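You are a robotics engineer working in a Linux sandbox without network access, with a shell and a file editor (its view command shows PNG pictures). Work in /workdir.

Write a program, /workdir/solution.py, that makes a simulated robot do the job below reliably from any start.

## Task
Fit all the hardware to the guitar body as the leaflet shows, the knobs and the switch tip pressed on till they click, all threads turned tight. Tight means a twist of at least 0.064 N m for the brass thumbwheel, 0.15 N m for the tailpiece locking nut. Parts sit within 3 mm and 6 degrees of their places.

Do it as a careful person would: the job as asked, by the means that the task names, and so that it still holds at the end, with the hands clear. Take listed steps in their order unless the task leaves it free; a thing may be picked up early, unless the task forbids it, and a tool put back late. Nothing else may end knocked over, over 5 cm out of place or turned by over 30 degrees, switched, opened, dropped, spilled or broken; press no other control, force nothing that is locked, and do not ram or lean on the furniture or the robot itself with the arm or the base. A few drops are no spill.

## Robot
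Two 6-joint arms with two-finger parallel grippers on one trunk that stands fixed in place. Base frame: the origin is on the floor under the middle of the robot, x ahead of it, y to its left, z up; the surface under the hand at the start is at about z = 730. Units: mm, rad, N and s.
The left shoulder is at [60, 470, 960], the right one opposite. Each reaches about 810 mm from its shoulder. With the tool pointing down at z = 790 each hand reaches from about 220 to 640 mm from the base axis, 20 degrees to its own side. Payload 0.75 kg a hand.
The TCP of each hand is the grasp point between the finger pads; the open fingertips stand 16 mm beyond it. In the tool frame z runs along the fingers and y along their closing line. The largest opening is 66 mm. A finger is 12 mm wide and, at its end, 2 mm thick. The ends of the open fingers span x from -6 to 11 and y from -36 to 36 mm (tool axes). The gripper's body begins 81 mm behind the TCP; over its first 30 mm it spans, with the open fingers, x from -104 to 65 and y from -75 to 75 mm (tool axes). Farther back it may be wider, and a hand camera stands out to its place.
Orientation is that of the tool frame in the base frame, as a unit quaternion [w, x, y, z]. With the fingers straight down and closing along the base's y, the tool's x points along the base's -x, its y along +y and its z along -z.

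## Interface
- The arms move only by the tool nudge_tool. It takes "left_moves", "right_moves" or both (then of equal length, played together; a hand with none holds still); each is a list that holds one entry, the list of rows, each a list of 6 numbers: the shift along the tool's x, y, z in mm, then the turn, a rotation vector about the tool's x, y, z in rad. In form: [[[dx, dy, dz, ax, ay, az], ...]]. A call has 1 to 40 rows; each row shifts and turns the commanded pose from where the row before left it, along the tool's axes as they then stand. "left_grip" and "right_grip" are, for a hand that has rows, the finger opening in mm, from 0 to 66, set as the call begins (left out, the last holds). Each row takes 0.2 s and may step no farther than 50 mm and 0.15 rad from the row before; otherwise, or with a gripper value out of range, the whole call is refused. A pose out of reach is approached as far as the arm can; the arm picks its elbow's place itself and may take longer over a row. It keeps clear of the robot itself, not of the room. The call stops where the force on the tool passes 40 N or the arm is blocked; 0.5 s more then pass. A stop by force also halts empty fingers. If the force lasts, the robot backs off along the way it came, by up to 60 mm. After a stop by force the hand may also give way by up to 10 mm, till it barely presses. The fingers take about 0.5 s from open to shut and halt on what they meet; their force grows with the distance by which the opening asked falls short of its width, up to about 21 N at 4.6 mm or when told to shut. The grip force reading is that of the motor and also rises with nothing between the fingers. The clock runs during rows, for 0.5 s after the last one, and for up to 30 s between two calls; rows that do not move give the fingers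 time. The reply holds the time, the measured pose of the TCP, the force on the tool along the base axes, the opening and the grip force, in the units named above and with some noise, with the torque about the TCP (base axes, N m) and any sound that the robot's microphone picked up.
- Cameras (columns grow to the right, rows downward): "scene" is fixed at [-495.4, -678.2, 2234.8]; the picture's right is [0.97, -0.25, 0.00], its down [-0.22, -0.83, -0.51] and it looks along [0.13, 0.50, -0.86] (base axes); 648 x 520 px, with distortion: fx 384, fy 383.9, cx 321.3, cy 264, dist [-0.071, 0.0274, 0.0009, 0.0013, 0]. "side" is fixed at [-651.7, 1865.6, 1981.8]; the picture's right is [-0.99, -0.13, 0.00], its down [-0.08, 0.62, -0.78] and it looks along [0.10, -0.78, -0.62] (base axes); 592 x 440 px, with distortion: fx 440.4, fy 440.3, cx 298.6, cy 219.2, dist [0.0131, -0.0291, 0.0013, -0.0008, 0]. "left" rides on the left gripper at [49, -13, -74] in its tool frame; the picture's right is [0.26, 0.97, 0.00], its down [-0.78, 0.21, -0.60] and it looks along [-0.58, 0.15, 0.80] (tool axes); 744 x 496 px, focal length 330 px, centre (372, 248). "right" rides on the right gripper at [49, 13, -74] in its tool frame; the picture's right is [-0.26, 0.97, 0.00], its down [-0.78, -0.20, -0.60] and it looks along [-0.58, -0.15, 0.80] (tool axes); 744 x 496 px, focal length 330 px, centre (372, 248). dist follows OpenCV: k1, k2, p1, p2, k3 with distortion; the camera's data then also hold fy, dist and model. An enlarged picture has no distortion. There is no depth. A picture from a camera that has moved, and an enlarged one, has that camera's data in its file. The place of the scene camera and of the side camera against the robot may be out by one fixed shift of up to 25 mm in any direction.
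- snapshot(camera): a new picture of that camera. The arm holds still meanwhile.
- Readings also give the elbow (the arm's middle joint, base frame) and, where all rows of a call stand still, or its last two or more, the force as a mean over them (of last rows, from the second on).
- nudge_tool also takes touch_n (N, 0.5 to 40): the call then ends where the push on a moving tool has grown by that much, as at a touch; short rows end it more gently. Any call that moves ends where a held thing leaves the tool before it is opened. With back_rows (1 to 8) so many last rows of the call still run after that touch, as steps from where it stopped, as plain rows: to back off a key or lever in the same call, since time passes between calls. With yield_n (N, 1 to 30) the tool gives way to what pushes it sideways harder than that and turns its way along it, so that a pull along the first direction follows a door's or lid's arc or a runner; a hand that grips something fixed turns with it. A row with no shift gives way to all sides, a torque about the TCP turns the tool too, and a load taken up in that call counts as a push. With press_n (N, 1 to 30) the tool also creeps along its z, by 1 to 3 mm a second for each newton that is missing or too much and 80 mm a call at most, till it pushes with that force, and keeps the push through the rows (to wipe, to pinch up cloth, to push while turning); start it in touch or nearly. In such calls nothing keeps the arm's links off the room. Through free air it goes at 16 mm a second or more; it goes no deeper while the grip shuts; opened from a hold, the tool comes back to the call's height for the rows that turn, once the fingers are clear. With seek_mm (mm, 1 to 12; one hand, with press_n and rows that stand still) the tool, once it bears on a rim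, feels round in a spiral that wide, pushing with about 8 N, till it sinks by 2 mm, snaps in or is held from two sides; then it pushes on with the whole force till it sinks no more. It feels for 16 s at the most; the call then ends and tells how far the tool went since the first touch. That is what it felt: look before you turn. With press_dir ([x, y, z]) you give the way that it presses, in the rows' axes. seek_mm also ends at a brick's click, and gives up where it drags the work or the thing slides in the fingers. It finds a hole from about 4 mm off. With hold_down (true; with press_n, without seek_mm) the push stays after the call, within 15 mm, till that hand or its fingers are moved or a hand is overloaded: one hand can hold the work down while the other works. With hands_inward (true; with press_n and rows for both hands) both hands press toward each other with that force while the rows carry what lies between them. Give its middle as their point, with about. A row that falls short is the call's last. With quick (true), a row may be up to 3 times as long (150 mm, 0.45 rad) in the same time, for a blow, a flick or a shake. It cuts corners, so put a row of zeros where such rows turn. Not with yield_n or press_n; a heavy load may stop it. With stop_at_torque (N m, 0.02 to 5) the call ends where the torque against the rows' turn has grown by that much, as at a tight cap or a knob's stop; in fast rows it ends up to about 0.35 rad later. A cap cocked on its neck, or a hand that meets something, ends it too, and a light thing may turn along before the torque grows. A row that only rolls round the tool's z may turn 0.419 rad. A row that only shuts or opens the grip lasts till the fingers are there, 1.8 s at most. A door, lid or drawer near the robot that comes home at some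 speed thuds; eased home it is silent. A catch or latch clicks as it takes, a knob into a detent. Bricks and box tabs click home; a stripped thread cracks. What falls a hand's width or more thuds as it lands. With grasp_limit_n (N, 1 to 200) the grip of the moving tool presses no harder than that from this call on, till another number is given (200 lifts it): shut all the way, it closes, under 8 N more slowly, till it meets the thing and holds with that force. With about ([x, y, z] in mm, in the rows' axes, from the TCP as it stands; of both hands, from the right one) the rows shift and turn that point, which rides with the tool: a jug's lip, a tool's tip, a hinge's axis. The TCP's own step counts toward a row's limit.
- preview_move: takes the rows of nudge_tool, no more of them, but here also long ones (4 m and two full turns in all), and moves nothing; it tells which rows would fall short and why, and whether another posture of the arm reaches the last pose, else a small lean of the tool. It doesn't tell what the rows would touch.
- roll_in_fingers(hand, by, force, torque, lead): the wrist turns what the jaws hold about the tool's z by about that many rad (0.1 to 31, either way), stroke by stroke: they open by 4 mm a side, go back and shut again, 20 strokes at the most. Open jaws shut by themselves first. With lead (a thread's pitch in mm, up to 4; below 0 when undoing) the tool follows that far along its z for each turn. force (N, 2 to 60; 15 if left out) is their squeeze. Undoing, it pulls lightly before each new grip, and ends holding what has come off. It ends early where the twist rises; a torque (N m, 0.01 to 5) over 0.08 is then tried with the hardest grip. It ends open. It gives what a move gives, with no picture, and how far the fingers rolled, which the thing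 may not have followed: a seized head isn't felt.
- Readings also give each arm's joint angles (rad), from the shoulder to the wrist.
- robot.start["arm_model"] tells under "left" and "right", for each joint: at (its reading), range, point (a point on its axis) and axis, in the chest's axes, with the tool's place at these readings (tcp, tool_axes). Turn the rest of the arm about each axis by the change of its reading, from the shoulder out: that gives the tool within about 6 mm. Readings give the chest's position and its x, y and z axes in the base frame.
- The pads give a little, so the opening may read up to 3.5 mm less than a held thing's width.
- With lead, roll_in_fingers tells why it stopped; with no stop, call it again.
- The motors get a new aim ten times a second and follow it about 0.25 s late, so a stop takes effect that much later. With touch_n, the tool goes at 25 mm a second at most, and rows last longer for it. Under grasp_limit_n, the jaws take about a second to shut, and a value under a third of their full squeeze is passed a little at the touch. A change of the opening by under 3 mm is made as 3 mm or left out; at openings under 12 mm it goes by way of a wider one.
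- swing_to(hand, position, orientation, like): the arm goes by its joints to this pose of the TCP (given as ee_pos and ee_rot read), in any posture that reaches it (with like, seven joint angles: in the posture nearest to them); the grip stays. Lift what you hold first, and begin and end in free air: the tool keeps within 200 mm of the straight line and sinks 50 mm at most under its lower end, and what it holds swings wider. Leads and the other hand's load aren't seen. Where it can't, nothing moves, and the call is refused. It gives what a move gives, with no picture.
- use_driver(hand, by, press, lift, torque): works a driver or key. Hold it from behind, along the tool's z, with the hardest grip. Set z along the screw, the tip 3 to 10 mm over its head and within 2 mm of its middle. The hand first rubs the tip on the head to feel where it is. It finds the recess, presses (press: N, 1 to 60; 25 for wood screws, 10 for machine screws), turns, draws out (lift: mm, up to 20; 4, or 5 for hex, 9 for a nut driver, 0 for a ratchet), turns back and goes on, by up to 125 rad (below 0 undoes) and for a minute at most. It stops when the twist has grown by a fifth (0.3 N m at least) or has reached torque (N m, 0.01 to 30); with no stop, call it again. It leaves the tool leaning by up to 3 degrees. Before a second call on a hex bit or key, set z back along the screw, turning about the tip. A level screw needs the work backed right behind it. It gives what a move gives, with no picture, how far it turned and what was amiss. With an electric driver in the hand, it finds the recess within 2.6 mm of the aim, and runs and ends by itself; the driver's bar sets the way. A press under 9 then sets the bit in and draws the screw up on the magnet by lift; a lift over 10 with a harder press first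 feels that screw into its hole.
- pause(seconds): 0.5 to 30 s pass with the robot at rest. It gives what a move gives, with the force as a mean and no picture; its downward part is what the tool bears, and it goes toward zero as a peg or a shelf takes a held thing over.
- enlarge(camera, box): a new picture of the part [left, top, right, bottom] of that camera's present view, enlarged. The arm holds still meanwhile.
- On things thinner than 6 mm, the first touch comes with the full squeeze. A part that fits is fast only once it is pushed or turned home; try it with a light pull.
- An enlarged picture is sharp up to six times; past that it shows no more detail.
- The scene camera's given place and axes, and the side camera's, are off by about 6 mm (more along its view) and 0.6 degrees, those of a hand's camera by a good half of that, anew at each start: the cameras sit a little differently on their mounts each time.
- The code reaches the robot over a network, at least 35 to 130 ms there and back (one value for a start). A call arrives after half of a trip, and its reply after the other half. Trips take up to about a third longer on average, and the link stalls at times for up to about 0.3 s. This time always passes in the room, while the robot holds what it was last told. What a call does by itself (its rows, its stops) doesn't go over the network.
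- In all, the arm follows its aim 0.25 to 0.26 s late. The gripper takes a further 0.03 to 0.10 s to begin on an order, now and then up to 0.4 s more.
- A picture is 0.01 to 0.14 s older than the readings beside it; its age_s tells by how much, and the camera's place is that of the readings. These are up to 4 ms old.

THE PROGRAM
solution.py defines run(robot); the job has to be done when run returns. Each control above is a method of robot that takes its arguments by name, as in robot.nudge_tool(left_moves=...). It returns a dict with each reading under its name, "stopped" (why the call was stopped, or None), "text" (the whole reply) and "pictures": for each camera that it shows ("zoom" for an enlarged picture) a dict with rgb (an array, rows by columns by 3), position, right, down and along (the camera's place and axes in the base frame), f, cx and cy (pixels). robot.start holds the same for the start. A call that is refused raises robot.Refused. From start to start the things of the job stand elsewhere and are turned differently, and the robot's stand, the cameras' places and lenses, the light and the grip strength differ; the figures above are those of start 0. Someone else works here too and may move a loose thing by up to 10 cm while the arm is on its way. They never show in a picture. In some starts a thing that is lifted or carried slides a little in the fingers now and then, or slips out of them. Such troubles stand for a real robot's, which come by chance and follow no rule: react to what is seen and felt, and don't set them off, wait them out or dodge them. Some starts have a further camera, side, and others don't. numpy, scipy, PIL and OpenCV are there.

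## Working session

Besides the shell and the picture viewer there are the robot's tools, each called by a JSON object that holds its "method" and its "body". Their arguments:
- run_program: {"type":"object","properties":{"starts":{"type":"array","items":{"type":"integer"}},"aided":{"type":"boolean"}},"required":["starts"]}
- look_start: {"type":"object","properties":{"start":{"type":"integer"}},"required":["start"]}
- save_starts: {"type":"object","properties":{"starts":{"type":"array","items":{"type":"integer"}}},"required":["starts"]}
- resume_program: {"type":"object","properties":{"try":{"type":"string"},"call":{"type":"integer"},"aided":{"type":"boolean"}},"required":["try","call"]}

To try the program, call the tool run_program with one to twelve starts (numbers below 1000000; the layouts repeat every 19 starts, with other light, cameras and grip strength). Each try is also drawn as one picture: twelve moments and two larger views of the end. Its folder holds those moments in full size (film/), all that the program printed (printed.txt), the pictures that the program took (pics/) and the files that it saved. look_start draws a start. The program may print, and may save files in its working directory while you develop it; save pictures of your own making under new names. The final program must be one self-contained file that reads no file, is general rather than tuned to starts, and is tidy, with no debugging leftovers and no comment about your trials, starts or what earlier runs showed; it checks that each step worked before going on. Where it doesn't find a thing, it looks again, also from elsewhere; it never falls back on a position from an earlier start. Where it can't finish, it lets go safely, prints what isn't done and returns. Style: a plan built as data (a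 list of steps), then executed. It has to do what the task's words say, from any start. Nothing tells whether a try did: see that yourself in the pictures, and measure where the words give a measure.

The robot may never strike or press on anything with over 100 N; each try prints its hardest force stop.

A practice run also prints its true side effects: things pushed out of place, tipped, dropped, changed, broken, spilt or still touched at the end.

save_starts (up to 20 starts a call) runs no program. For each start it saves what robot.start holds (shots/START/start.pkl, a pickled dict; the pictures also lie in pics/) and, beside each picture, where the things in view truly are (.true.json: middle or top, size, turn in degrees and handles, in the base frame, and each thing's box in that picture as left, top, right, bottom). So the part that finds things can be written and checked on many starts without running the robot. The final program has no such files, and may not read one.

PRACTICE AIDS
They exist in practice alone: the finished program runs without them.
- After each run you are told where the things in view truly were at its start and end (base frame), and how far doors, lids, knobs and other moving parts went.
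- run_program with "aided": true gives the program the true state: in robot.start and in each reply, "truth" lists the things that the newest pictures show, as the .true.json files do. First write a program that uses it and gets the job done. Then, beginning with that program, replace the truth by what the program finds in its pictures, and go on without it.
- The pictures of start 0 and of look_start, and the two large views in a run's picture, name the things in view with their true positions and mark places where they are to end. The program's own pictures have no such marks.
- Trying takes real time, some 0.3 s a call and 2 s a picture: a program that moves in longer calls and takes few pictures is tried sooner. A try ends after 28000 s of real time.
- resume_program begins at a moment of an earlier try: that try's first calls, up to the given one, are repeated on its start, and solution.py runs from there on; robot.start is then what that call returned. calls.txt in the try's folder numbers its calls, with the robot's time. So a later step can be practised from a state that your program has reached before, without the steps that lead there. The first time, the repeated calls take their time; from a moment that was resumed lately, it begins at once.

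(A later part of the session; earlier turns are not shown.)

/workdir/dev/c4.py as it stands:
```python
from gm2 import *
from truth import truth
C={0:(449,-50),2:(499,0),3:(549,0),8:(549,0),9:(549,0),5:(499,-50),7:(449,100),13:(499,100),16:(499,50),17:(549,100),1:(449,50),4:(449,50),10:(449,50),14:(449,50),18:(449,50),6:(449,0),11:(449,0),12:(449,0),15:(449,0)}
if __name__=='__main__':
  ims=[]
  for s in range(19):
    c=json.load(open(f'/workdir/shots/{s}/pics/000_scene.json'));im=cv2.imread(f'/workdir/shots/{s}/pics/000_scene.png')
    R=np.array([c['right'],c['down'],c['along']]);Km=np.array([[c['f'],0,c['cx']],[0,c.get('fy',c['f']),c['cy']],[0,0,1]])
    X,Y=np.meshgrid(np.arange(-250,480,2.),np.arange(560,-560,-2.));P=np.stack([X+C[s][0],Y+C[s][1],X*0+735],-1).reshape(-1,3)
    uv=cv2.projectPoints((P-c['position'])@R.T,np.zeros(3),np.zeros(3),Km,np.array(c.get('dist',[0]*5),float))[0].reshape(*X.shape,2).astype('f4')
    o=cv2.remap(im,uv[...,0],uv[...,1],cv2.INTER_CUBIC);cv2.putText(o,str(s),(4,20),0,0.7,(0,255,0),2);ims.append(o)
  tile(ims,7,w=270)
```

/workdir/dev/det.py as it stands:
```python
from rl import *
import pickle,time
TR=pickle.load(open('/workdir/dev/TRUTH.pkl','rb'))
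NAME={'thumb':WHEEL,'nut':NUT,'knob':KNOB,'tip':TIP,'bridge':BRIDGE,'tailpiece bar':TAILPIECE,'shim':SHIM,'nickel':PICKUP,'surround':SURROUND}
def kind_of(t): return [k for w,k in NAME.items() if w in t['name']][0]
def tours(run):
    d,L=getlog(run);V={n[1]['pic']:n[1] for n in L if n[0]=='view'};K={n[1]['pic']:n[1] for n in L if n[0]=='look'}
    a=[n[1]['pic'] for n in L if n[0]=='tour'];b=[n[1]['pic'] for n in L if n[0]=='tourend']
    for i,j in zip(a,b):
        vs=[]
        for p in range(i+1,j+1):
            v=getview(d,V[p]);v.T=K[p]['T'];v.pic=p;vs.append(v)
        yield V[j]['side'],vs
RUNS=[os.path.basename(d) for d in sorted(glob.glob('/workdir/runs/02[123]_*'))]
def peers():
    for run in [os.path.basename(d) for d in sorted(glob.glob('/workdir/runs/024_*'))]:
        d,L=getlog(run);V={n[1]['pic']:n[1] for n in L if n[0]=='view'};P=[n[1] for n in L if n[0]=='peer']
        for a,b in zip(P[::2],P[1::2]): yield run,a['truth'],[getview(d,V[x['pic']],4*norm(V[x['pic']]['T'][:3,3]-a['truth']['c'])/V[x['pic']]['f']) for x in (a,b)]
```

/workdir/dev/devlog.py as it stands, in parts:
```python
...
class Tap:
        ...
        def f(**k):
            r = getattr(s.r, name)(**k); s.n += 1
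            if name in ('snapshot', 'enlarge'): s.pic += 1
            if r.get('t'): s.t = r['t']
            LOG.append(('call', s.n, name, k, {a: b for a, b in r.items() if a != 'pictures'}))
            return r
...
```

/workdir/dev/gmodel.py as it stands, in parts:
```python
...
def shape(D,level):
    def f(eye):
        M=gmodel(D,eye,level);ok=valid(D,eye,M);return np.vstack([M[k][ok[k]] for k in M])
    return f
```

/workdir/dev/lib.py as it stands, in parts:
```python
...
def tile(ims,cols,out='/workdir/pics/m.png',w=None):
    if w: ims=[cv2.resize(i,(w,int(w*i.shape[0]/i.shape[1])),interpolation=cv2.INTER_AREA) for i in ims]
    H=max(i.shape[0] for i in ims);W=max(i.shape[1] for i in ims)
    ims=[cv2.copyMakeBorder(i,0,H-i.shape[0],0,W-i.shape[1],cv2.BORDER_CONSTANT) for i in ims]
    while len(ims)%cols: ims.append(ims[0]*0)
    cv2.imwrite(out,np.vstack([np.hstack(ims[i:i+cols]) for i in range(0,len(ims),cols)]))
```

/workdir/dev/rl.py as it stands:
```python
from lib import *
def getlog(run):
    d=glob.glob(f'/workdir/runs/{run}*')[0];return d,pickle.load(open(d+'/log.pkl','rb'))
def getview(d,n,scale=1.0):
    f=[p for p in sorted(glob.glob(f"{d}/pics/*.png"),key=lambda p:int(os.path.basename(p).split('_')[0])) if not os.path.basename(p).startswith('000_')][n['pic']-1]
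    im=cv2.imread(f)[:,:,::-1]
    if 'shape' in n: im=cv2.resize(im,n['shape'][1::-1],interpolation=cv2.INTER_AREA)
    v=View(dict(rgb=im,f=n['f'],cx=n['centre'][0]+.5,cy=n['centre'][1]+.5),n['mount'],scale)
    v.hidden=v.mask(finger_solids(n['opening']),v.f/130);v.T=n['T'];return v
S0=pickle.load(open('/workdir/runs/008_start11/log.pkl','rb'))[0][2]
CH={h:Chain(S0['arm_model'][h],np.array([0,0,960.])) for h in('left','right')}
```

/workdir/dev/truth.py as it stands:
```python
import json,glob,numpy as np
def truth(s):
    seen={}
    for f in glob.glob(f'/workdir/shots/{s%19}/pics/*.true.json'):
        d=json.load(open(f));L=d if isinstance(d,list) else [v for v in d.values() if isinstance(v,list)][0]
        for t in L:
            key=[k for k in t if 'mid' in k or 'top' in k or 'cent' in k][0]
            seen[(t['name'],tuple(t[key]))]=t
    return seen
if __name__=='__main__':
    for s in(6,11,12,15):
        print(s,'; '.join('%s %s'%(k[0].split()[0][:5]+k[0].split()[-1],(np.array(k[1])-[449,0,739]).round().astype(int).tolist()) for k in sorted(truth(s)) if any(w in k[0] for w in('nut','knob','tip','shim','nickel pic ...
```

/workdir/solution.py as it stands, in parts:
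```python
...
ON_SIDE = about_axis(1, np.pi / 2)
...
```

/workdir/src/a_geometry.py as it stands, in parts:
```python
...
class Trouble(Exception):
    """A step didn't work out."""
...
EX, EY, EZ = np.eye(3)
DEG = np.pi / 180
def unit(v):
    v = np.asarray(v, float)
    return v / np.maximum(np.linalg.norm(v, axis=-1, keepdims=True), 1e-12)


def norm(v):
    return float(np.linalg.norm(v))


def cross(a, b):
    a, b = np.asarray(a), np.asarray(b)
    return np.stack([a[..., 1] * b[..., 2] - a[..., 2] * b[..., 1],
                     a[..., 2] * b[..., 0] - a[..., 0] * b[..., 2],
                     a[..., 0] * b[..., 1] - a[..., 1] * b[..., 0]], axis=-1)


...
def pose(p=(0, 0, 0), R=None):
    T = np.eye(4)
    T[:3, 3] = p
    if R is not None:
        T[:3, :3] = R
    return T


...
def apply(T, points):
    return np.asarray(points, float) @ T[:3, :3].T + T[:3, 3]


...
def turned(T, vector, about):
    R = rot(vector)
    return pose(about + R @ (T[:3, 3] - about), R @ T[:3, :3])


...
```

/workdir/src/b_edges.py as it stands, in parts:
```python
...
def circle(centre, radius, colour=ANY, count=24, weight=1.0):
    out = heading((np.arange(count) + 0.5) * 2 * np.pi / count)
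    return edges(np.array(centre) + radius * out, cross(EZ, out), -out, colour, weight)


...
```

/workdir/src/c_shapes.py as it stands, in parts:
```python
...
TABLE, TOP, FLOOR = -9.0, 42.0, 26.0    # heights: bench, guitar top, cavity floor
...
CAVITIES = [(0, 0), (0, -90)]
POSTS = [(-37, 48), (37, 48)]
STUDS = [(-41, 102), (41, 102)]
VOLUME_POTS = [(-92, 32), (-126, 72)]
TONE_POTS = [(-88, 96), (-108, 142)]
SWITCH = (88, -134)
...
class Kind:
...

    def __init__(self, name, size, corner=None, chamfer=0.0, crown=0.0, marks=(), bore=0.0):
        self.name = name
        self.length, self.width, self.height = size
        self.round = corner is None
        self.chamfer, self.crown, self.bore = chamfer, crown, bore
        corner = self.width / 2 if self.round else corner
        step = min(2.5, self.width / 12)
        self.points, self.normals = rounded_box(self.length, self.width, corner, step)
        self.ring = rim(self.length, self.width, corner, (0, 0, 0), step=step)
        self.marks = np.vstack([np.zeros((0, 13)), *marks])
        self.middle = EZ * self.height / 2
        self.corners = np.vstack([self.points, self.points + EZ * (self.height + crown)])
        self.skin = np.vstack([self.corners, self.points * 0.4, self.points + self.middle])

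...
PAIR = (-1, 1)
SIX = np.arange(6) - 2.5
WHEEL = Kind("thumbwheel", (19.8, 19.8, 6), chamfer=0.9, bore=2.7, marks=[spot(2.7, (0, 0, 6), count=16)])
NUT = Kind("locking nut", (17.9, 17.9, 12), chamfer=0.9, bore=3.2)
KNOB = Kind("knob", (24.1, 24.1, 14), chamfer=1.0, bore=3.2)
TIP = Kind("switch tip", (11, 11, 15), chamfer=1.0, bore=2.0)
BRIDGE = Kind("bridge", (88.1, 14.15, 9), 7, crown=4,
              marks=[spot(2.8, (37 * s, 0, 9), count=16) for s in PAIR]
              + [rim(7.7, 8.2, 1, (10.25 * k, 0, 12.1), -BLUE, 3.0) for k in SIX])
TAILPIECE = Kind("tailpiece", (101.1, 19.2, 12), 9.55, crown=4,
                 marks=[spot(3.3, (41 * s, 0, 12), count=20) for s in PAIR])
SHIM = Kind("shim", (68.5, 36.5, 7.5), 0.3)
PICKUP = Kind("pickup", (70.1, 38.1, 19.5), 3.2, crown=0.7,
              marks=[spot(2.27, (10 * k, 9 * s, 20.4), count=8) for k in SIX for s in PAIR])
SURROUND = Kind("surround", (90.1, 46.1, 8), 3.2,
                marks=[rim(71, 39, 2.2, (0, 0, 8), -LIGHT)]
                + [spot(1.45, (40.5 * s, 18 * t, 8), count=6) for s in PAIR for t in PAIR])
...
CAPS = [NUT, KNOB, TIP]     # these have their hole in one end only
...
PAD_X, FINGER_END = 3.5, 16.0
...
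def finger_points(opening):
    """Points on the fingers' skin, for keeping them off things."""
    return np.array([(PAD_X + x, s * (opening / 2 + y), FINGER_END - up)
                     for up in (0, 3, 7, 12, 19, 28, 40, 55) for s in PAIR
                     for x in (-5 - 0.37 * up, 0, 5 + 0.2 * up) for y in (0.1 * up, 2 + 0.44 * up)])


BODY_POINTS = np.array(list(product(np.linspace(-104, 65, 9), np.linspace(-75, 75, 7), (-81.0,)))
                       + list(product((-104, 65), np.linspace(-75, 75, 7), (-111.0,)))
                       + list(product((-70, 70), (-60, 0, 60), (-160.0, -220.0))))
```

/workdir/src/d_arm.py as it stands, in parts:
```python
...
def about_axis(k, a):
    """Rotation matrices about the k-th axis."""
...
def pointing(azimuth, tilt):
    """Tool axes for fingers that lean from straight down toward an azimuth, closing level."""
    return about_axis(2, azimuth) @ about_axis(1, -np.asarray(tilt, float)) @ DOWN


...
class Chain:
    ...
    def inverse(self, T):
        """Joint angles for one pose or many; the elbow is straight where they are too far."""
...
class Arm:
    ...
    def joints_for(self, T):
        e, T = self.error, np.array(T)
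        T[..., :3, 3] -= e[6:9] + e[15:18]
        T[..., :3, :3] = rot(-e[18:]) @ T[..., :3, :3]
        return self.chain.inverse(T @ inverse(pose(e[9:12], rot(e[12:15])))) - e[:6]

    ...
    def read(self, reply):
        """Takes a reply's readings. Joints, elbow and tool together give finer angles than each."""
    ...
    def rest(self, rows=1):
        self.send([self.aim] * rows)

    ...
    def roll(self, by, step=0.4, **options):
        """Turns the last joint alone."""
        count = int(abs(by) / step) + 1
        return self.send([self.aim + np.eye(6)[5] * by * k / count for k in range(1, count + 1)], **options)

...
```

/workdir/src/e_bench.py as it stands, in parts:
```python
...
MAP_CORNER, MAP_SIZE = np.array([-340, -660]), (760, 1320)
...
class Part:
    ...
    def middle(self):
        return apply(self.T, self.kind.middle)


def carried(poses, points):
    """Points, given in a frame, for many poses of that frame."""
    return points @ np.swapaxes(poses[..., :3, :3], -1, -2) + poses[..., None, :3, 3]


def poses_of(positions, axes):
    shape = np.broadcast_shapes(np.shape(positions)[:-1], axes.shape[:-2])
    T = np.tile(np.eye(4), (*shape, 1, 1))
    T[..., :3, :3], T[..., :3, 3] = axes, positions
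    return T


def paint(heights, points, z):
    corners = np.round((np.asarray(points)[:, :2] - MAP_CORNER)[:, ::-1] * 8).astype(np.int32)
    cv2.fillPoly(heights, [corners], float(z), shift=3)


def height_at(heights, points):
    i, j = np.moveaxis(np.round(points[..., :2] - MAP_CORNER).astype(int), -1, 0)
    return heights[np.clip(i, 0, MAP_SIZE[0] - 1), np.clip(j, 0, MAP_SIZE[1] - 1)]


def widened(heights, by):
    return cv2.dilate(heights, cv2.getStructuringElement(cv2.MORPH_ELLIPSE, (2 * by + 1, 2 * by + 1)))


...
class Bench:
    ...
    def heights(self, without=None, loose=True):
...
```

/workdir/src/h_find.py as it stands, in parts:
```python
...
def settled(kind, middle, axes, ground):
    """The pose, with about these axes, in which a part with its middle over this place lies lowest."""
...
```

```bash
cd /workdir/dev; PYTHONPATH=$PYTHONPATH:. python3 - <<'E'
from lib import *
fs=sorted(glob.glob('/workdir/runs/006*/pics/*.png'));print([os.path.basename(f) for f in fs])
tile([cv2.imread(f) for f in fs[4:16]],4,w=400)
E
```

```text
['000_left.png', '000_right.png', '000_scene.png', '000_side.png', '003_left.png', '004_zoom.png', '005_zoom.png', '006_zoom.png', '007_zoom.png', '010_left.png', '011_zoom.png', '012_zoom.png', '013_zoom.png', '014_zoom.png', '016_left.png', '017_zoom.png', '018_zoom.png', '019_zoom.png', '020_zoom.png', '022_left.png', '023_zoom.png', '025_zoom.png', '026_zoom.png', '027_zoom.png', '029_left.png', '030_zoom.png', '031_zoom.png', '032_zoom.png', '033_zoom.png', '036_left.png', '037_zoom.png', '038_zoom.png', '039_zoom.png', '040_zoom.png', '042_left.png', '043_zoom.png', '044_zoom.png', '045_zoom.png', '046_zoom.png', '048_left.png', '049_zoom.png', '050_zoom.png', '051_zoom.png', '053_zoom.png', '056_right.png', '057_zoom.png',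 '059_zoom.png', '060_zoom.png', '061_zoom.png', '063_right.png', '064_zoom.png', '065_zoom.png', '066_zoom.png', '067_zoom.png', '069_right.png', '070_zoom.png', '071_zoom.png', '072_zoom.png', '073_zoom.png', '076_right.png', '077_zoom.png', '078_zoom.png', '079_zoom.png', '080_zoom.png', '082_right.png', '083_zoom.png', '084_zoom.png', '085_zoom.png', '086_zoom.png', '088_right.png', '089_zoom.png', '090_zoom.png', '092_zoom.png', '093_zoom.png', '095_right.png', '096_zoom.png', '097_zoom.png', '098_zoom.png', '099_zoom.png']
```

View /workdir/pics/m.png

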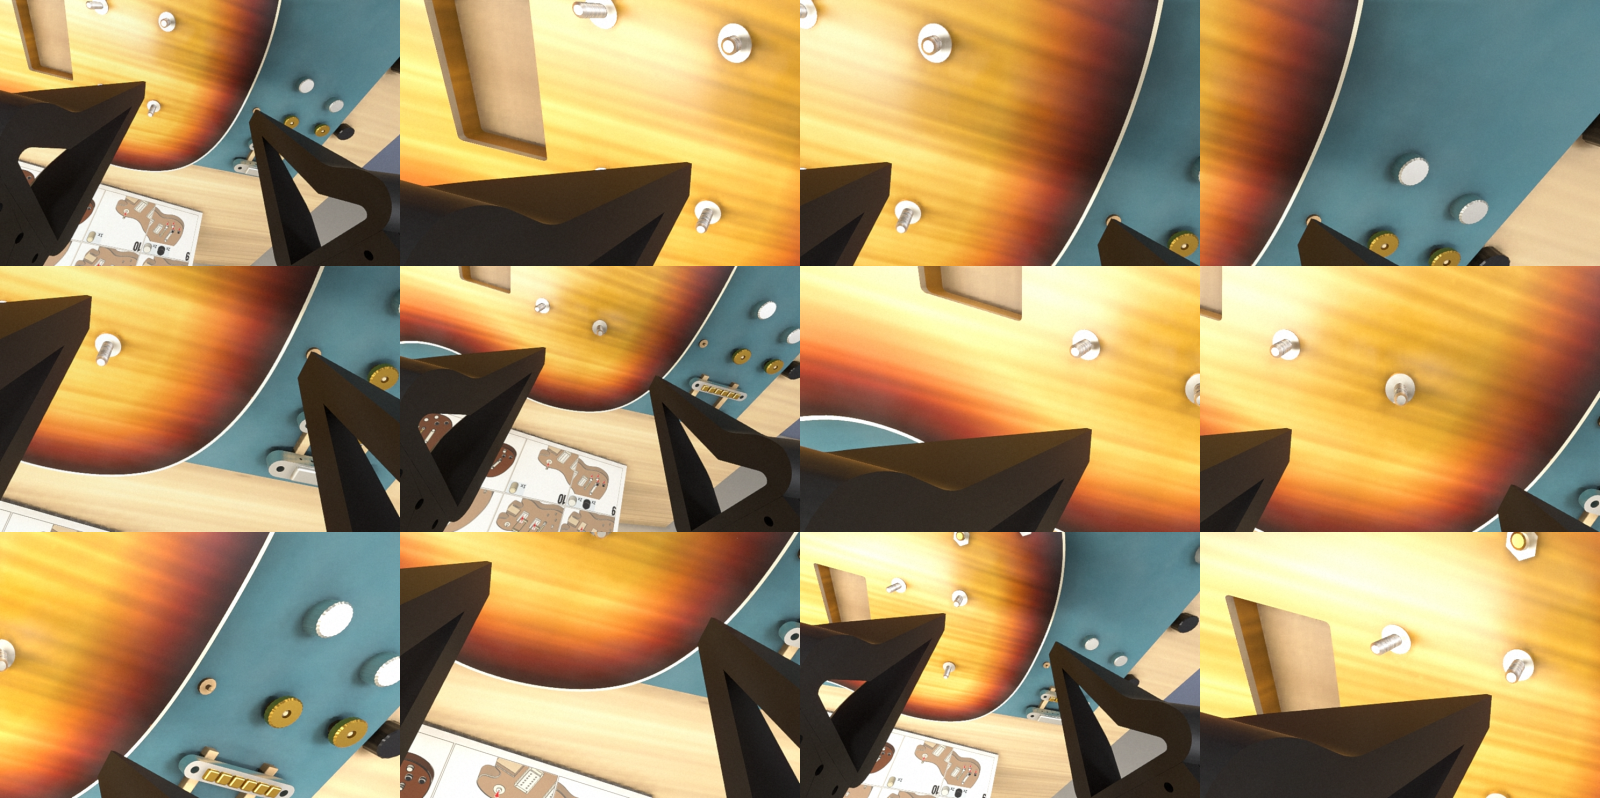

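```bash
cd /workdir/dev; PYTHONPATH=$PYTHONPATH:. python3 - <<'E'
from lib import *
fs=sorted(glob.glob('/workdir/runs/00[1-5]*/pics/*zoom.png'));print(len(fs),[f[14:-9] for f in fs][:40])
tile([cv2.imread(f) for f in fs[:30]],6,w=260)
E
```

```text
21 ['003_start0/pics/003', '003_start0/pics/004', '003_start0/pics/005', '004_start0/pics/003', '004_start0/pics/004', '004_start0/pics/005', '004_start0/pics/006', '004_start0/pics/007', '004_start0/pics/008', '005_start0/pics/003', '005_start0/pics/004', '005_start0/pics/005', '005_start0/pics/006', '005_start0/pics/007', '005_start0/pics/008', '005_start0/pics/011', '005_start0/pics/012', '005_start0/pics/013', '005_start0/pics/014', '005_start0/pics/015', '005_start0/pics/016']
```

View /workdir/pics/m.png

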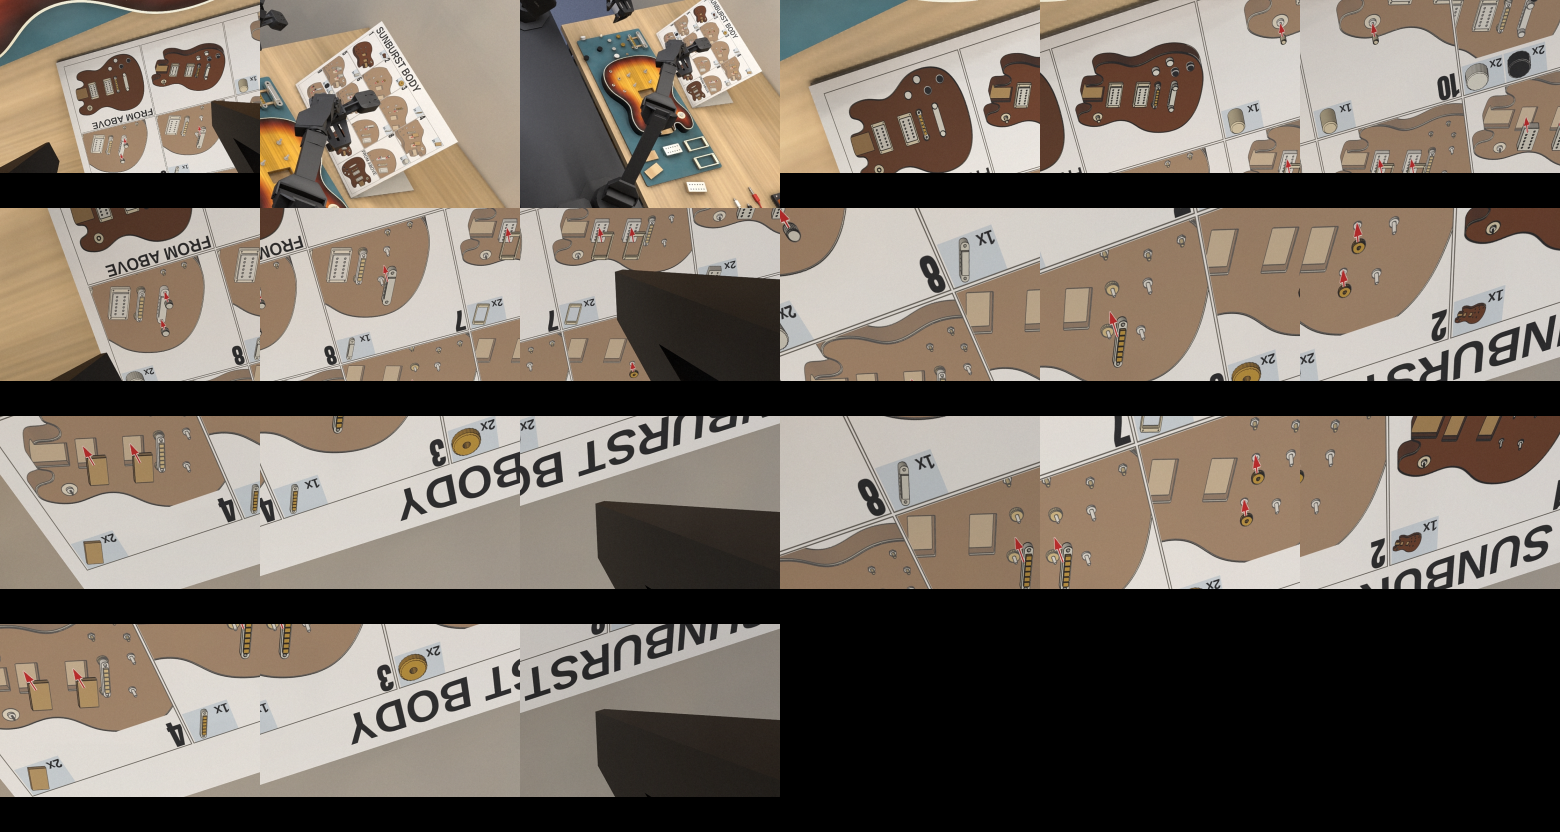

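```bash
cd /workdir/dev; PYTHONPATH=$PYTHONPATH:. python3 - <<'E'
from lib import *
d='/workdir/runs/004_start0/pics/'
ims=[cv2.imread(glob.glob(d+n+'*.png')[0]) for n in('003','004','007')];print([i.shape for i in ims])
def c(i,x0,y0,x1,y1):
    h,w=i.shape[:2];return cv2.resize(i[int(y0*h):int(y1*h),int(x0*w):int(x1*w)][::-1,::-1],(750,520),interpolation=cv2.INTER_CUBIC)
tile([c(ims[0],.3,.35,.8,.9),c(ims[1],.25,.3,.7,.8),c(ims[2],.3,.2,.75,.7),c(ims[2],.35,.7,.65,1)],2)
E
```

```text
[(496, 744, 3), (496, 744, 3), (496, 744, 3)]
```

View /workdir/pics/m.png

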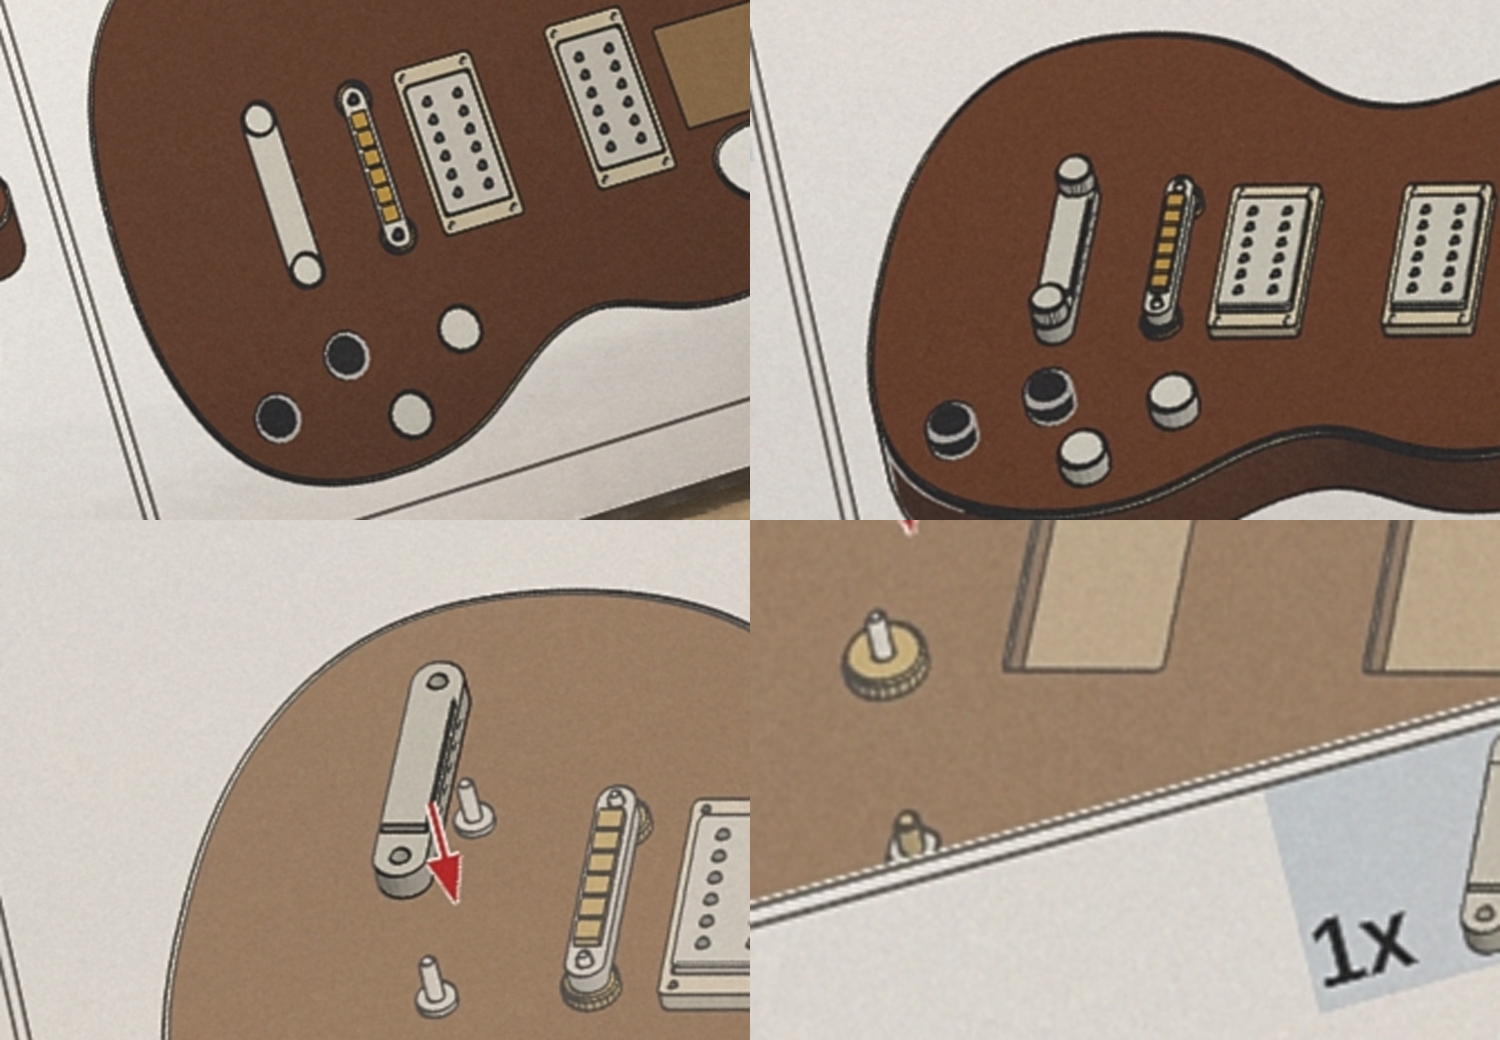

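```bash
cd /workdir; cat > src/i_grasp.py <<'E'
# ----------------------------------------------------------------------------
# Planning how to hold a part, and where to set it down if one hold won't bring it home.
# ----------------------------------------------------------------------------
HOVER = 32.0            # a hand takes its last look from this far above a part
GAPS = (16, 10, 6)      # how much wider than a part the fingers open, as there is room
MOVE_COST = 2.0


def side_hold(tilt, low):
    """The tool's pose on an upright part, with the fingers' lowest corner this far up its side."""
    R = pointing(0, tilt)
    anchor = R @ (PAD_X + 3.9 * np.tanh(tilt / 0.5), 0, FINGER_END)
    lowest = min((R @ (PAD_X + 4.9 * s, 0, FINGER_END))[2] for s in PAIR)
    return pose((-anchor[0], 0, low - lowest), R)


def cap_hold(kind, tilt, depth):
    """The tool's pose on a cap, from any side, with the fingers' ends this far past its middle."""
    R = pointing(0, tilt)
    return pose(kind.middle + np.cos(tilt) * EZ - R @ (PAD_X, 0, FINGER_END - depth), R)


def holds(kind):
    """The ways to hold a part, as poses of the tool in its frame, and what each costs."""
    if kind in CAPS:
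        found = [(cap_hold(kind, a * DEG, depth), cost)
                 for a in range(-180, 180, 5) for depth, cost in ((3.5, 0), (1.5, 0.3))]
    else:
        found = [(side_hold(a * DEG, kind.low), 0) for a in range(-50, 51, 5)]
    return [np.array(column) for column in zip(*found)]


def spins(kind):
    """The turns about its upright axis that leave a part as it is."""
    return poses_of(np.zeros(3), about_axis(2, np.arange(0, 360, 15 if kind.round else 180) * DEG))


def squared(kind, T, level=EZ):
    """A round part's pose, spun so that its y axis is square to the given direction."""
    across = cross(level, T[:3, 2])
    if not kind.round or norm(across) < 0.03:
        return T
    return pose(T[:3, 3], np.c_[cross(unit(across), T[:3, 2]), unit(across), T[:3, 2]])


def short_of(value, wanted):
    return np.maximum(wanted - value, 0)


class Space:
    """The room that the things on the bench leave to a hand that works on a part."""

    def __init__(self, bench, part):
        self.width = part.kind.width
        self.ground = bench.heights(part)
        self.near, self.far = widened(self.ground, 1), widened(self.ground, 13)

    def clearance(self, poses, points, heights):
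        points = carried(poses, points)
        return (points[..., 2] - height_at(heights, points)).min(-1)

    def finger_costs(self, poses):
        """For each gap, what it costs to bring the fingers to these poses and to open them so."""
        costs, clear = [], self.clearance(poses, finger_points(self.width), self.near)
        for k, extra in enumerate(GAPS[::-1]):
            clear = np.minimum(clear, self.clearance(poses, finger_points(self.width + extra), self.near))
            costs.append(np.where(clear > -2, 1.5 * short_of(clear, 0.6), np.inf) + (0.9, 0.3, 0)[k])
        return np.array(costs[::-1])

    def opening(self, T):
        return self.width + GAPS[self.finger_costs(T).argmin()]

    def costs(self, arm, poses):
        """How awkward these poses of the tool are for an arm; infinite where it can't take them."""
        shape, poses = poses.shape[:-2], poses.reshape(-1, 4, 4)
        costs = np.full(len(poses), np.inf)
        index = np.flatnonzero((abs(poses[:, 2, 1]) < 0.5) & (poses[:, 2, 2] < -0.55))
        room = np.minimum(arm.room(poses[index]), arm.room(pose(HOVER * EZ) @ poses[index]))
        index, room = index[room > -0.1], room[room > -0.1]
        body = self.clearance(poses[index], BODY_POINTS, self.far)
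        index, room, body = index[body > 1], room[body > 1], body[body > 1]
        R = poses[index, :3, :3]
        costs[index] = (self.finger_costs(poses[index]).min(0) + 1.5 * short_of(room, 0.25) + 20 * short_of(room, 0)
                        + 0.03 * short_of(body, 20) + 0.3 * short_of(body, 7) + 10 * R[:, 2, 1] ** 2
                        + 2.2 * (1 + R[:, 2, 2]) + 0.4 * (1 + R[:, 2] @ arm.mount[:3, 2]))
        return costs.reshape(shape)

    def stages(self, kind):
        """Poses in which a part can be set down, on free flat places of the guitar and the board."""
        free = sum(cv2.distanceTransform((self.ground == z).astype(np.uint8), cv2.DIST_L2, 3) for z in (0, TOP))
        ways = [about_axis(2, a * DEG) for a in range(0, 180, 180 if kind.round else 15)]
        ways += [about_axis(2, a * DEG) @ ON_SIDE for a in range(0, 360, 20) if kind in CAPS]
        margin = kind.points + 7 * kind.normals
        found = []
        while free.max() > kind.width / 2 + 10:
            cell = np.unravel_index(free.argmax(), free.shape)
            place = np.r_[MAP_CORNER + cell, self.ground[cell]]
            paint(free, circle(place, 45), 0)
            for R in ways:
                T = pose(place, R) if R[2, 2] > 0.5 else pose(place + EZ * kind.width / 2 - R @ kind.middle, R)
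                if kind.round or (height_at(self.ground, apply(T, margin)) == place[2]).all():
                    found.append(T)
        return found


class Route:
    """The cheapest way for a part from where it lies to its seat: which arm takes it first, and how."""

    def __init__(self, arms, bench, part, seat):
        self.kind, self.space = part.kind, Space(bench, part)
        self.plan(arms, part, [seat])
        if self.cost > 2 * MOVE_COST + 0.5:
            self.plan(arms, part, [seat] + self.space.stages(part.kind))
        if np.isinf(self.cost):
            raise Trouble(f"no hand can bring the {part.kind.name} at {part.middle.round()} to its place")

    def plan(self, arms, part, stops):
        ways, way_costs = holds(self.kind)
        ways = spins(self.kind) @ ways[:, None]
        costs = np.array([[self.space.costs(arm, T @ ways).min(1) for arm in arms] for T in stops])
        rolls = np.array([1 - abs(T[2, 2]) for T in stops])
        self.stops, self.rest = np.array(stops), np.r_[0, np.full(len(stops) - 1, np.inf)]
        for _ in range(4):
            onward = (costs + self.rest[:, None, None]).min(0) + way_costs + MOVE_COST
            self.rest[1:] = ((costs + onward).min((1, 2)) + 0.5 * rolls)[1:]
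        start = squared(self.kind, part.T) @ ways
        total = np.array([self.space.costs(arm, start) for arm in arms]) + onward[..., None]
        first = np.unravel_index(total.argmin(), total.shape)
        self.cost, self.arm, self.tool = total[first], arms[first[0]], start[first[1:]]

    def next_stop(self):
        """Where the part that is now held goes: its pose there, and whether that is its seat."""
        poses = self.stops[:, None] @ spins(self.kind)
        total = self.space.costs(self.arm, poses @ inverse(self.arm.held.T)) + self.rest[:, None]
        best = np.unravel_index(total.argmin(), total.shape)
        if np.isinf(total[best]):
            raise Trouble(f"the {self.kind.name} can't be put down as it is held")
        return poses[best], best[0] == 0


def stroke(arms, space, part, lows):
    """The arm and the tool's poses, in order, of the longest sweep that turns a part down its thread."""
    turns = poses_of(np.zeros(3), about_axis(2, -np.arange(144) * 5 * DEG))
    best = 0, None, None
    for arm, tilt, low in product(arms, range(-35, 46, 5), lows):
        poses = pose(part.T[:3, 3]) @ turns @ side_hold(tilt * DEG, low)
        costs, q = space.costs(arm, poses), arm.joints_for(poses)
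        fine = ((costs < 3) & (arm.chain.room(q) > 0.02) & (space.finger_costs(poses)[:2].min(0) < 1)
                & (abs(q - np.roll(q, 1, axis=0)).max(1) < 0.25))
        ends = np.flatnonzero(np.diff(np.r_[0, fine, 0]))
        for first, last in ends.reshape(-1, 2):
            worth = min(last - first, 45) ** 0.5 / (1 + costs[first:last].mean() + 0.2 * (low - lows[0]))
            if last - first > 5 and worth + 1e-3 * (last - first) > best[0]:
                best = worth + 1e-3 * (last - first), arm, poses[first:last]
    if best[1] is None:
        raise Trouble(f"no hand can turn the {part.kind.name}")
    return best[1:]


E
python3 - <<'E'
p='/workdir/src/c_shapes.py';s=open(p).read()
s=s.replace("marks=(), bore=0.0):","marks=(), bore=0.0, low=0.0):")
s=s.replace("        self.chamfer, self.crown, self.bore = chamfer, crown, bore\n","        self.chamfer, self.crown, self.bore = chamfer, crown, bore\n        self.low = low      # how far up its side the fingers end\n")
s=s.replace("bore=2.7, marks","bore=2.7, low=0.5, marks").replace("7, crown=4,\n","7, crown=4, low=1.5,\n").replace("9.55, crown=4,\n","9.55, crown=4, low=3,\n")
s=s.replace("7.5), 0.3)","7.5), 0.3, low=3.8)").replace("crown=0.7,\n","crown=0.7, low=10.5,\n").replace("46.1, 8), 3.2,\n","46.1, 8), 3.2, low=1.5,\n")
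s=s.replace("""                       + list(product((-70, 70)""","""                       + list(product((60,), (-25, 0, 25), (-70.0,))) + list(product((-70, 70)""")
open(p,'w').write(s)
E
cat > dev/pl.py <<'E'
from det import *
import sys
from c4 import C
class FR:
    start=S0
def arms_for(s):
    A=[]
    for side in('left','right'):
        a=Arm.__new__(Arm);a.side=side;a.chain=CH[side];a.error=np.zeros(21);a.error[6:9]=-C[s][0],-C[s][1],-739;a.q=a.chain.start;a.held=None
        d,L=getlog('021_start3') if not hasattr(arms_for,'L') else (0,arms_for.L);arms_for.L=L
        a.mount=[n[1]['mount'] for n in L if n[0]=='view' and n[1]['side']==side][0];A.append(a)
    return A
def parts_for(s,flip=0):
    g=Bench().heights();P=[]
    for t in TR[s]:
        k=kind_of(t);y=t['yaw']*DEG
        if not k.round: R=about_axis(2,y+np.pi/2)
        elif t['tilt']==90: R=about_axis(2,y+(np.pi/2 if k is NUT else 0)+flip*np.pi)@ON_SIDE
        else: R=np.eye(3)
        T=settled(k,t['c'],R,g)
        if t['tilt']==180: T=T@pose((0,0,k.height),about_axis(0,np.pi))
        P.append(Part(k,T,t['name'][:5] if k is KNOB else ''))
    return P
ST=[(WHEEL,xy,48.2,43.5,'') for xy in POSTS]+[(BRIDGE,(0,48),49.5,49.5,'')]+[(k,xy,z,z2,'') for k,z,z2 in((SHIM,39.5,26),(PICKUP,33.5,33.5),(SURROUND,42,42)) for xy in CAVITIES]+[(TAILPIECE,(0,102),45,45,'')]+[(NUT,xy,61,57,'') for xy in STUDS]+[(KNOB,xy,44.5,44.5,'white') for xy in VOLUME_POTS]+[(KNOB,xy,44.5,44.5,'black') for xy in TONE_POTS]+[(TIP,SWITCH,48,48,'')]
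def tl(T): return int(round(np.degrees(np.arccos(-T[2,2]))*(1 if T[2,0]<0 else -1)))
if __name__=='__main__':
  for s in map(int,sys.argv[2:]):
    A=arms_for(s);b=Bench();b.parts=parts_for(s,int(sys.argv[1]));out=[];t0=time.time()
    for k,xy,z,z2,col in ST:
        c=[p for p in b.parts if p.kind is k and not p.fitted and p.colour==col]
        if not c: continue
        p=c[0];o=k.name.split()[-1][:3]
        try:
            for n in range(5):
                r=Route(A,b,p,pose((*xy,z)));a=r.arm
                if n==0:o+='[%.1f]'%r.cost
                p.T=inverse(r.tool)@p.T;p.T=squared(k,p.T,cross(p.T[:3,2],EY)) ;a.held=p;S,home=r.next_stop()
                o+=f" {a.side[0]}{tl(r.tool)}>{tl(S@inverse(p.T))}"+('' if home else f"@{S[0,3]:.0f},{S[1,3]:.0f}{'L' if S[2,2]<.5 else ''}");p.T=S;a.held=None
                if home:break
            p.T=pose((*xy,z2))
            if k in(WHEEL,NUT):
                a,P=stroke(A,Space(b,p),p,(0,) if k is WHEEL else (2,4.8));o+=f" ~{a.side[0]}{tl(P[0])}:{len(P)*5}"
        except Trouble as e: o+=' FAIL '+str(e)[:20]
        p.T=pose((*xy,z2));p.fitted=True;out.append(o)
    print(s,'%.0fs'%(time.time()-t0),' | '.join(out))
E
cd dev; export PYTHONPATH=$PYTHONPATH:.; python3 pl.py 0 7 17 3 5
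```

```text
Traceback (most recent call last):
  File "/workdir/dev/pl.py", line 3, in <module>
    from c4 import C
  File "/workdir/dev/c4.py", line 1, in <module>
    from gm2 import *
  File "/workdir/dev/gm2.py", line 1, in <module>
    from ba0 import *
  File "/workdir/dev/ba0.py", line 8, in <module>
    mount[h],s=calib_mount(h,[(c,66)])
               ~~~~~~~~~~~^^^^^^^^^^^^
  File "/workdir/dev/gmodel.py", line 18, in calib_mount
    F=fit_edges(vs,lambda e:E,T,[5,5,5,.004,.004,.004],(16,10,5,3,2,2),mean=np.eye(4),noise=0.5)
  File "/workdir/src/b_edges.py", line 150, in fit_edges
    E = shape(eye, norm(eye) / view.f) if callable(shape) else shape
        ~~~~~^^^^^^^^^^^^^^^^^^^^^^^^^
TypeError: calib_mount.<locals>.<lambda>() takes 1 positional argument but 2 were given
```

```bash
cd /workdir; python3 - <<'E'
p='src/i_grasp.py';s=open(p).read()
a=s.index("def squared");b=s.index("def short_of")
s=s[:a]+'''def squared(kind, T, across):
    """A round part's pose, spun about its axis so that its y points across."""
    x = cross(across, T[:3, 2])
    if not kind.round or norm(x) < 0.03:
        return T
    return pose(T[:3, 3], np.c_[unit(x), cross(T[:3, 2], unit(x)), T[:3, 2]])


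'''+s[b:]
s=s.replace("squared(self.kind, part.T) @","squared(self.kind, part.T, cross(EZ, part.T[:3, 2])) @")
open(p,'w').write(s)
p='dev/pl.py';s=open(p).read()
s=s.replace("from c4 import C","exec([l for l in open('/workdir/dev/c4.py') if l.startswith('C=')][0])").replace("cross(p.T[:3,2],EY))","EY)")
open(p,'w').write(s)
E
cd dev; export PYTHONPATH=$PYTHONPATH:.; python3 pl.py 0 7 17 & python3 pl.py 0 3 5; wait
```

```text
3 13s thu[2.3] l-15>-15 ~l20:130 | thu[2.7] l-25>-25 ~l35:85 | bri[2.9] l-25>-25 | shi[6.2] r-5>-5@-105,-229 r-40>-40 | shi[2.3] r-15>-15 | pic[4.4] r-35>-35 | pic[2.3] r-15>-15 | sur[6.0] r35>35 | sur[2.4] r-20>-20 | tai FAIL no hand can bring th | nut[2.1] l-5>-5 ~l0:345 | nut[2.4] l-20>-20 ~l30:115 | kno[2.3] l8>-20 | kno[2.1] l-5>-5 | kno[2.1] l-5>-5 | kno[2.1] l-5>-5 | tip[6.7] l-5>-5@-124,117L r40>-50
5 15s thu[2.3] l-15>-15 ~r20:135 | thu[2.6] l-25>-25 ~r35:95 | bri[2.7] l-25>-25 | shi[2.3] r-15>-15 | shi[2.1] r-5>-5 | pic[2.3] r-15>-15 | pic[2.6] r20>20 | sur[2.6] r-15>-15 | sur[2.2] r0>0 | tai[2.7] l-20>-20 | nut[4.3] l-35>55 ~l0:340 | nut[2.3] l-20>-20 ~l25:115 | kno[2.2] l-10>-10 | kno[2.1] l-5>-5 | kno[2.1] l-5>-5 | kno[2.1] l-5>-5 | tip[6.9] l-5>-5@-118,113L r-45>45
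7 14s thu[2.1] l-5>-5 ~l-5:340 | thu[2.1] l-5>-5 ~l-5:340 | bri[2.1] l-5>-5 | shi[4.3] r0>0@-77,-104 l-5>-5 | shi[2.4] r-15>-15 | pic[4.3] r0>0@-77,-104 l-5>-5 | pic[2.4] r-15>-15 | sur[5.5] r-10>-10@-99,-235 l-25>-25 | sur[2.4] r-15>-15 | tai[2.1] l-5>-5 | nut[3.6] l45>-45 ~l-5:340 | nut[2.1] l-5>-5 ~l-5:340 | kno[2.1] l-5>-5 | kno[2.2] l-10>-10 | kno[2.3] l8>-20 | kno[2.1] l-5>-5 | tip[6.6] l-5>-5@-75,-114L r40>-50
17 17s thu[2.1] l-5>-5 ~l0:345 | thu[2.3] l-15>-15 ~l20:135 | bri[2.3] l-10>-10 | shi[5.5] r-35>-35@-63,-45 l-15>-15 | shi[4.2] r-36>-40 | pic[5.1] r-10>-10@-126,-198 l-30>-30 | pic[4.3] r-40>-40 | sur[12.1] r-25>-25@-99,-235 l50>50@0,145 l-15>-15 | sur[4.4] r-40>-40 | tai FAIL no hand can bring th | nut[2.1] l-5>-5 ~l-5:345 | nut[2.2] l-10>-10 ~l10:170 | kno[2.1] l-5>-5 | kno[2.1] l-5>-5 | kno[2.1] l-5>-5 | kno[2.4] l-2>-30 | tip[7.3] l8>-25@-83,-104L r45>-45
```

```bash
cd /workdir; python3 - <<'E'
p='src/i_grasp.py';s=open(p).read()
s=s.replace("""        start = squared(self.kind, part.T, cross(EZ, part.T[:3, 2])) @ ways
        total = np.array([self.space.costs(arm, start) for arm in arms]) + onward[..., None]
""","""        # A long part at the end of the reach may be taken with the pads a little askew to its sides.
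        skews = np.array([0] if self.kind.round else range(-12, 13, 2)) * DEG
        start = squared(self.kind, part.T, cross(EZ, part.T[:3, 2]))
        start = np.array([turned(start, a * start[:3, 0], part.middle) @ ways for a in skews])
        total = (np.array([self.space.costs(arm, start) for arm in arms]) + onward[:, None, :, None]
                 + (1.5 * (skews != 0) + 12 * abs(skews))[:, None, None])
""")
open(p,'w').write(s)
E
cd dev; export PYTHONPATH=$PYTHONPATH:.; (python3 pl.py 0 17 0 1 2 3 4 6 8 9 > /tmp/p0 & python3 pl.py 1 5 7 10 11 13 14 15 16 18 >/tmp/p1; wait); cat /tmp/p0 /tmp/p1 | python3 -c "
import sys,re
for l in sys.stdin:
    h,r=l.split('s ',1);print(h,' | '.join(x.strip() for x in r.split('|') if 'FAIL' in x or float(re.search(r'\[(.*?)\]',x)[1])>4.7 or re.search(r':\d\d\b',x)))"
```

```text
17 13 shi[5.5] r-35>-35@-63,-45 l-15>-15 | pic[5.1] r-10>-10@-126,-198 l-30>-30 | sur[12.1] r-25>-25@-99,-235 l50>50@0,145 l-15>-15 | tai[5.9] l-9>-9 | tip[7.3] l8>-25@-83,-104L r45>-45
0 15 tip[6.1] l40>-50@-125,110 r-10>-10
1 14 tip[5.2] l50>-40
2 12 tip[7.5] l35>-55@-69,-45 r-15>-15
3 11 thu[2.7] l-25>-25 ~l35:85 | shi[6.2] r-5>-5@-105,-229 r-40>-40 | sur[6.0] r35>35 | tai[6.9] l-22>-22 | tip[6.7] l-5>-5@-124,117L r40>-50
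4 14 tip[6.6] l-10>-10@-70,-38L r40>-50
6 14 tip[8.5] l40>-50@-89,-108L r40>-50
8 12 thu[2.7] l-25>-25 ~l35:85 | shi[6.0] r35>35 | sur[6.0] r35>35 | tai[6.9] l-22>-22 | tip[6.7] l-5>-5@-124,117L r40>-50
9 12 thu[2.7] l-25>-25 ~l35:85 | sur[6.0] r35>35 | tai[6.9] l-22>-22 | tip[6.6] l40>-50@-69,-45 r-25>-25
5 11 thu[2.6] l-25>-25 ~r35:95 | tip[6.8] l35>-55@-125,110 r-15>-15
7 13 sur[5.5] r-10>-10@-99,-235 l-25>-25 | tip[6.6] l-5>-5@-83,-104L r40>-50
10 14 
11 14 tip[7.2] l-5>-5@-62,66L r40>-50
13 4 sur[7.3] r-15>-15@-99,-235 l35>35
14 13 tip[5.0] l-35>55
15 11 tip[6.6] l-5>-5@-62,66L r40>-50
16 13 sur FAIL no hand can bring th | tip[6.5] l35>-55@-69,-45 r-20>-20
18 13 
```

```bash
cd /workdir; python3 - <<'E'
p='src/i_grasp.py';s=open(p).read()
a=s.index("    def stages");b=s.index("class Route")
s=s[:a]+'''    def stages(self, kind):
        """Poses in which a part can be set down on the guitar or the board, and what each costs."""
        free = sum(cv2.distanceTransform((self.ground == z).astype(np.uint8), cv2.DIST_L2, 3) for z in (0, TOP))
        ways = [about_axis(2, a * DEG) for a in range(0, 180, 180 if kind.round else 15)]
        ways += [about_axis(2, a * DEG) @ ON_SIDE for a in range(0, 360, 20) if kind in CAPS]
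        found = []
        while (room := free.max() - kind.width / 2) > (12 if kind.round else 2):
            cell = np.unravel_index(free.argmax(), free.shape)
            place = np.r_[MAP_CORNER + cell, self.ground[cell]]
            paint(free, circle(place, 45 if kind.round else 22), 0)
            for R in ways:
                lies = R[2, 2] < 0.5
                T = pose(place + lies * (EZ * kind.width / 2 - R @ kind.middle), R)
                under, beside = (height_at(self.ground, apply(T, p)) - place[2]
                                 for p in (0.75 * kind.points, kind.points + 6 * kind.normals))
                if not under.any() and beside.max() <= 0:
                    found.append((T, 0.3 * lies + 0.02 * (1 + lies) * short_of(room, 25)))
        return found


'''+s[b:]
s=s.replace("self.plan(arms, part, [seat])","self.plan(arms, part, [(seat, 0)])").replace("[seat] + self.space","[(seat, 0)] + self.space")
s=s.replace("""        ways, way_costs = holds(self.kind)
""","""        stops, stop_costs = map(np.array, zip(*stops))
        ways, way_costs = holds(self.kind)
""").replace("""        rolls = np.array([1 - abs(T[2, 2]) for T in stops])
""","").replace("np.array(stops), np.r_[0","stops, np.r_[0").replace("0.5 * rolls","stop_costs")
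s=s.replace("    return [np.array(column) for column in zip(*found)]","    return map(np.array, zip(*found))")
open(p,'w').write(s)
E
cat > /tmp/f.py <<'E'
import sys,re
for l in sys.stdin:
    h,r=l.split('s ',1);print(h,' | '.join(x.strip() for x in r.split('|') if 'FAIL' in x or float(re.search(r'\[(.*?)\]',x)[1])>5.2))
E
cd dev; export PYTHONPATH=$PYTHONPATH:.; (python3 pl.py 1 17 0 1 2 3 4 6 8 9 > /tmp/p0 & python3 pl.py 0 5 7 10 11 13 14 15 16 18 >/tmp/p1; wait); cat /tmp/p0 /tmp/p1 | python3 /tmp/f.py
```

```text
17 22 sur[6.0] r-25>-25@-77,-104 l-20>-20 | tai[5.9] l-9>-9 | tip[6.3] l7>-50@-82,-111 r-40>-40
0 12 tip[6.1] l50>-40@-137,-53 r-5>-5
1 11 tip[6.4] l-10>-10@-70,-38L r40>-50
2 11 tip[7.8] l-20>-20@-70,-38L r40>-50
3 17 shi[6.2] r-5>-5@-105,-229 r-40>-40 | sur[6.0] r35>35 | tai[6.9] l-22>-22 | tip[6.7] l-10>-10@-68,70L r40>-50
4 12 tip[5.5] l50>-40
6 15 tip[8.3] l40>-50@-89,-108L r40>-50
8 17 shi[6.0] r35>35 | sur[6.0] r35>35 | tai[6.9] l-22>-22 | tip[6.7] l-10>-10@-68,70L r40>-50
9 15 sur[6.0] r35>35 | tai[6.9] l-22>-22 | tip[6.7] l-10>-10@-68,70L r40>-50
5 12 tip[6.8] l-5>-5@-48,156L r40>-50
7 19 tip[6.4] l-5>-5@-75,-114L r40>-50
10 13 tip[6.4] l-5>-5@-70,-38L r40>-50
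11 13 tip[7.1] l-10>-10@-130,-56L r40>-50
13 17 tip[6.4] l-5>-5@-62,-42L r-50>40
14 12 
15 14 tip[6.1] l40>-50@-82,-111 r-5>-5
16 18 tip[6.4] l-10>-10@-130,-53L r40>-50
18 13 tip[6.4] l-5>-5@-70,-38L r40>-50
```

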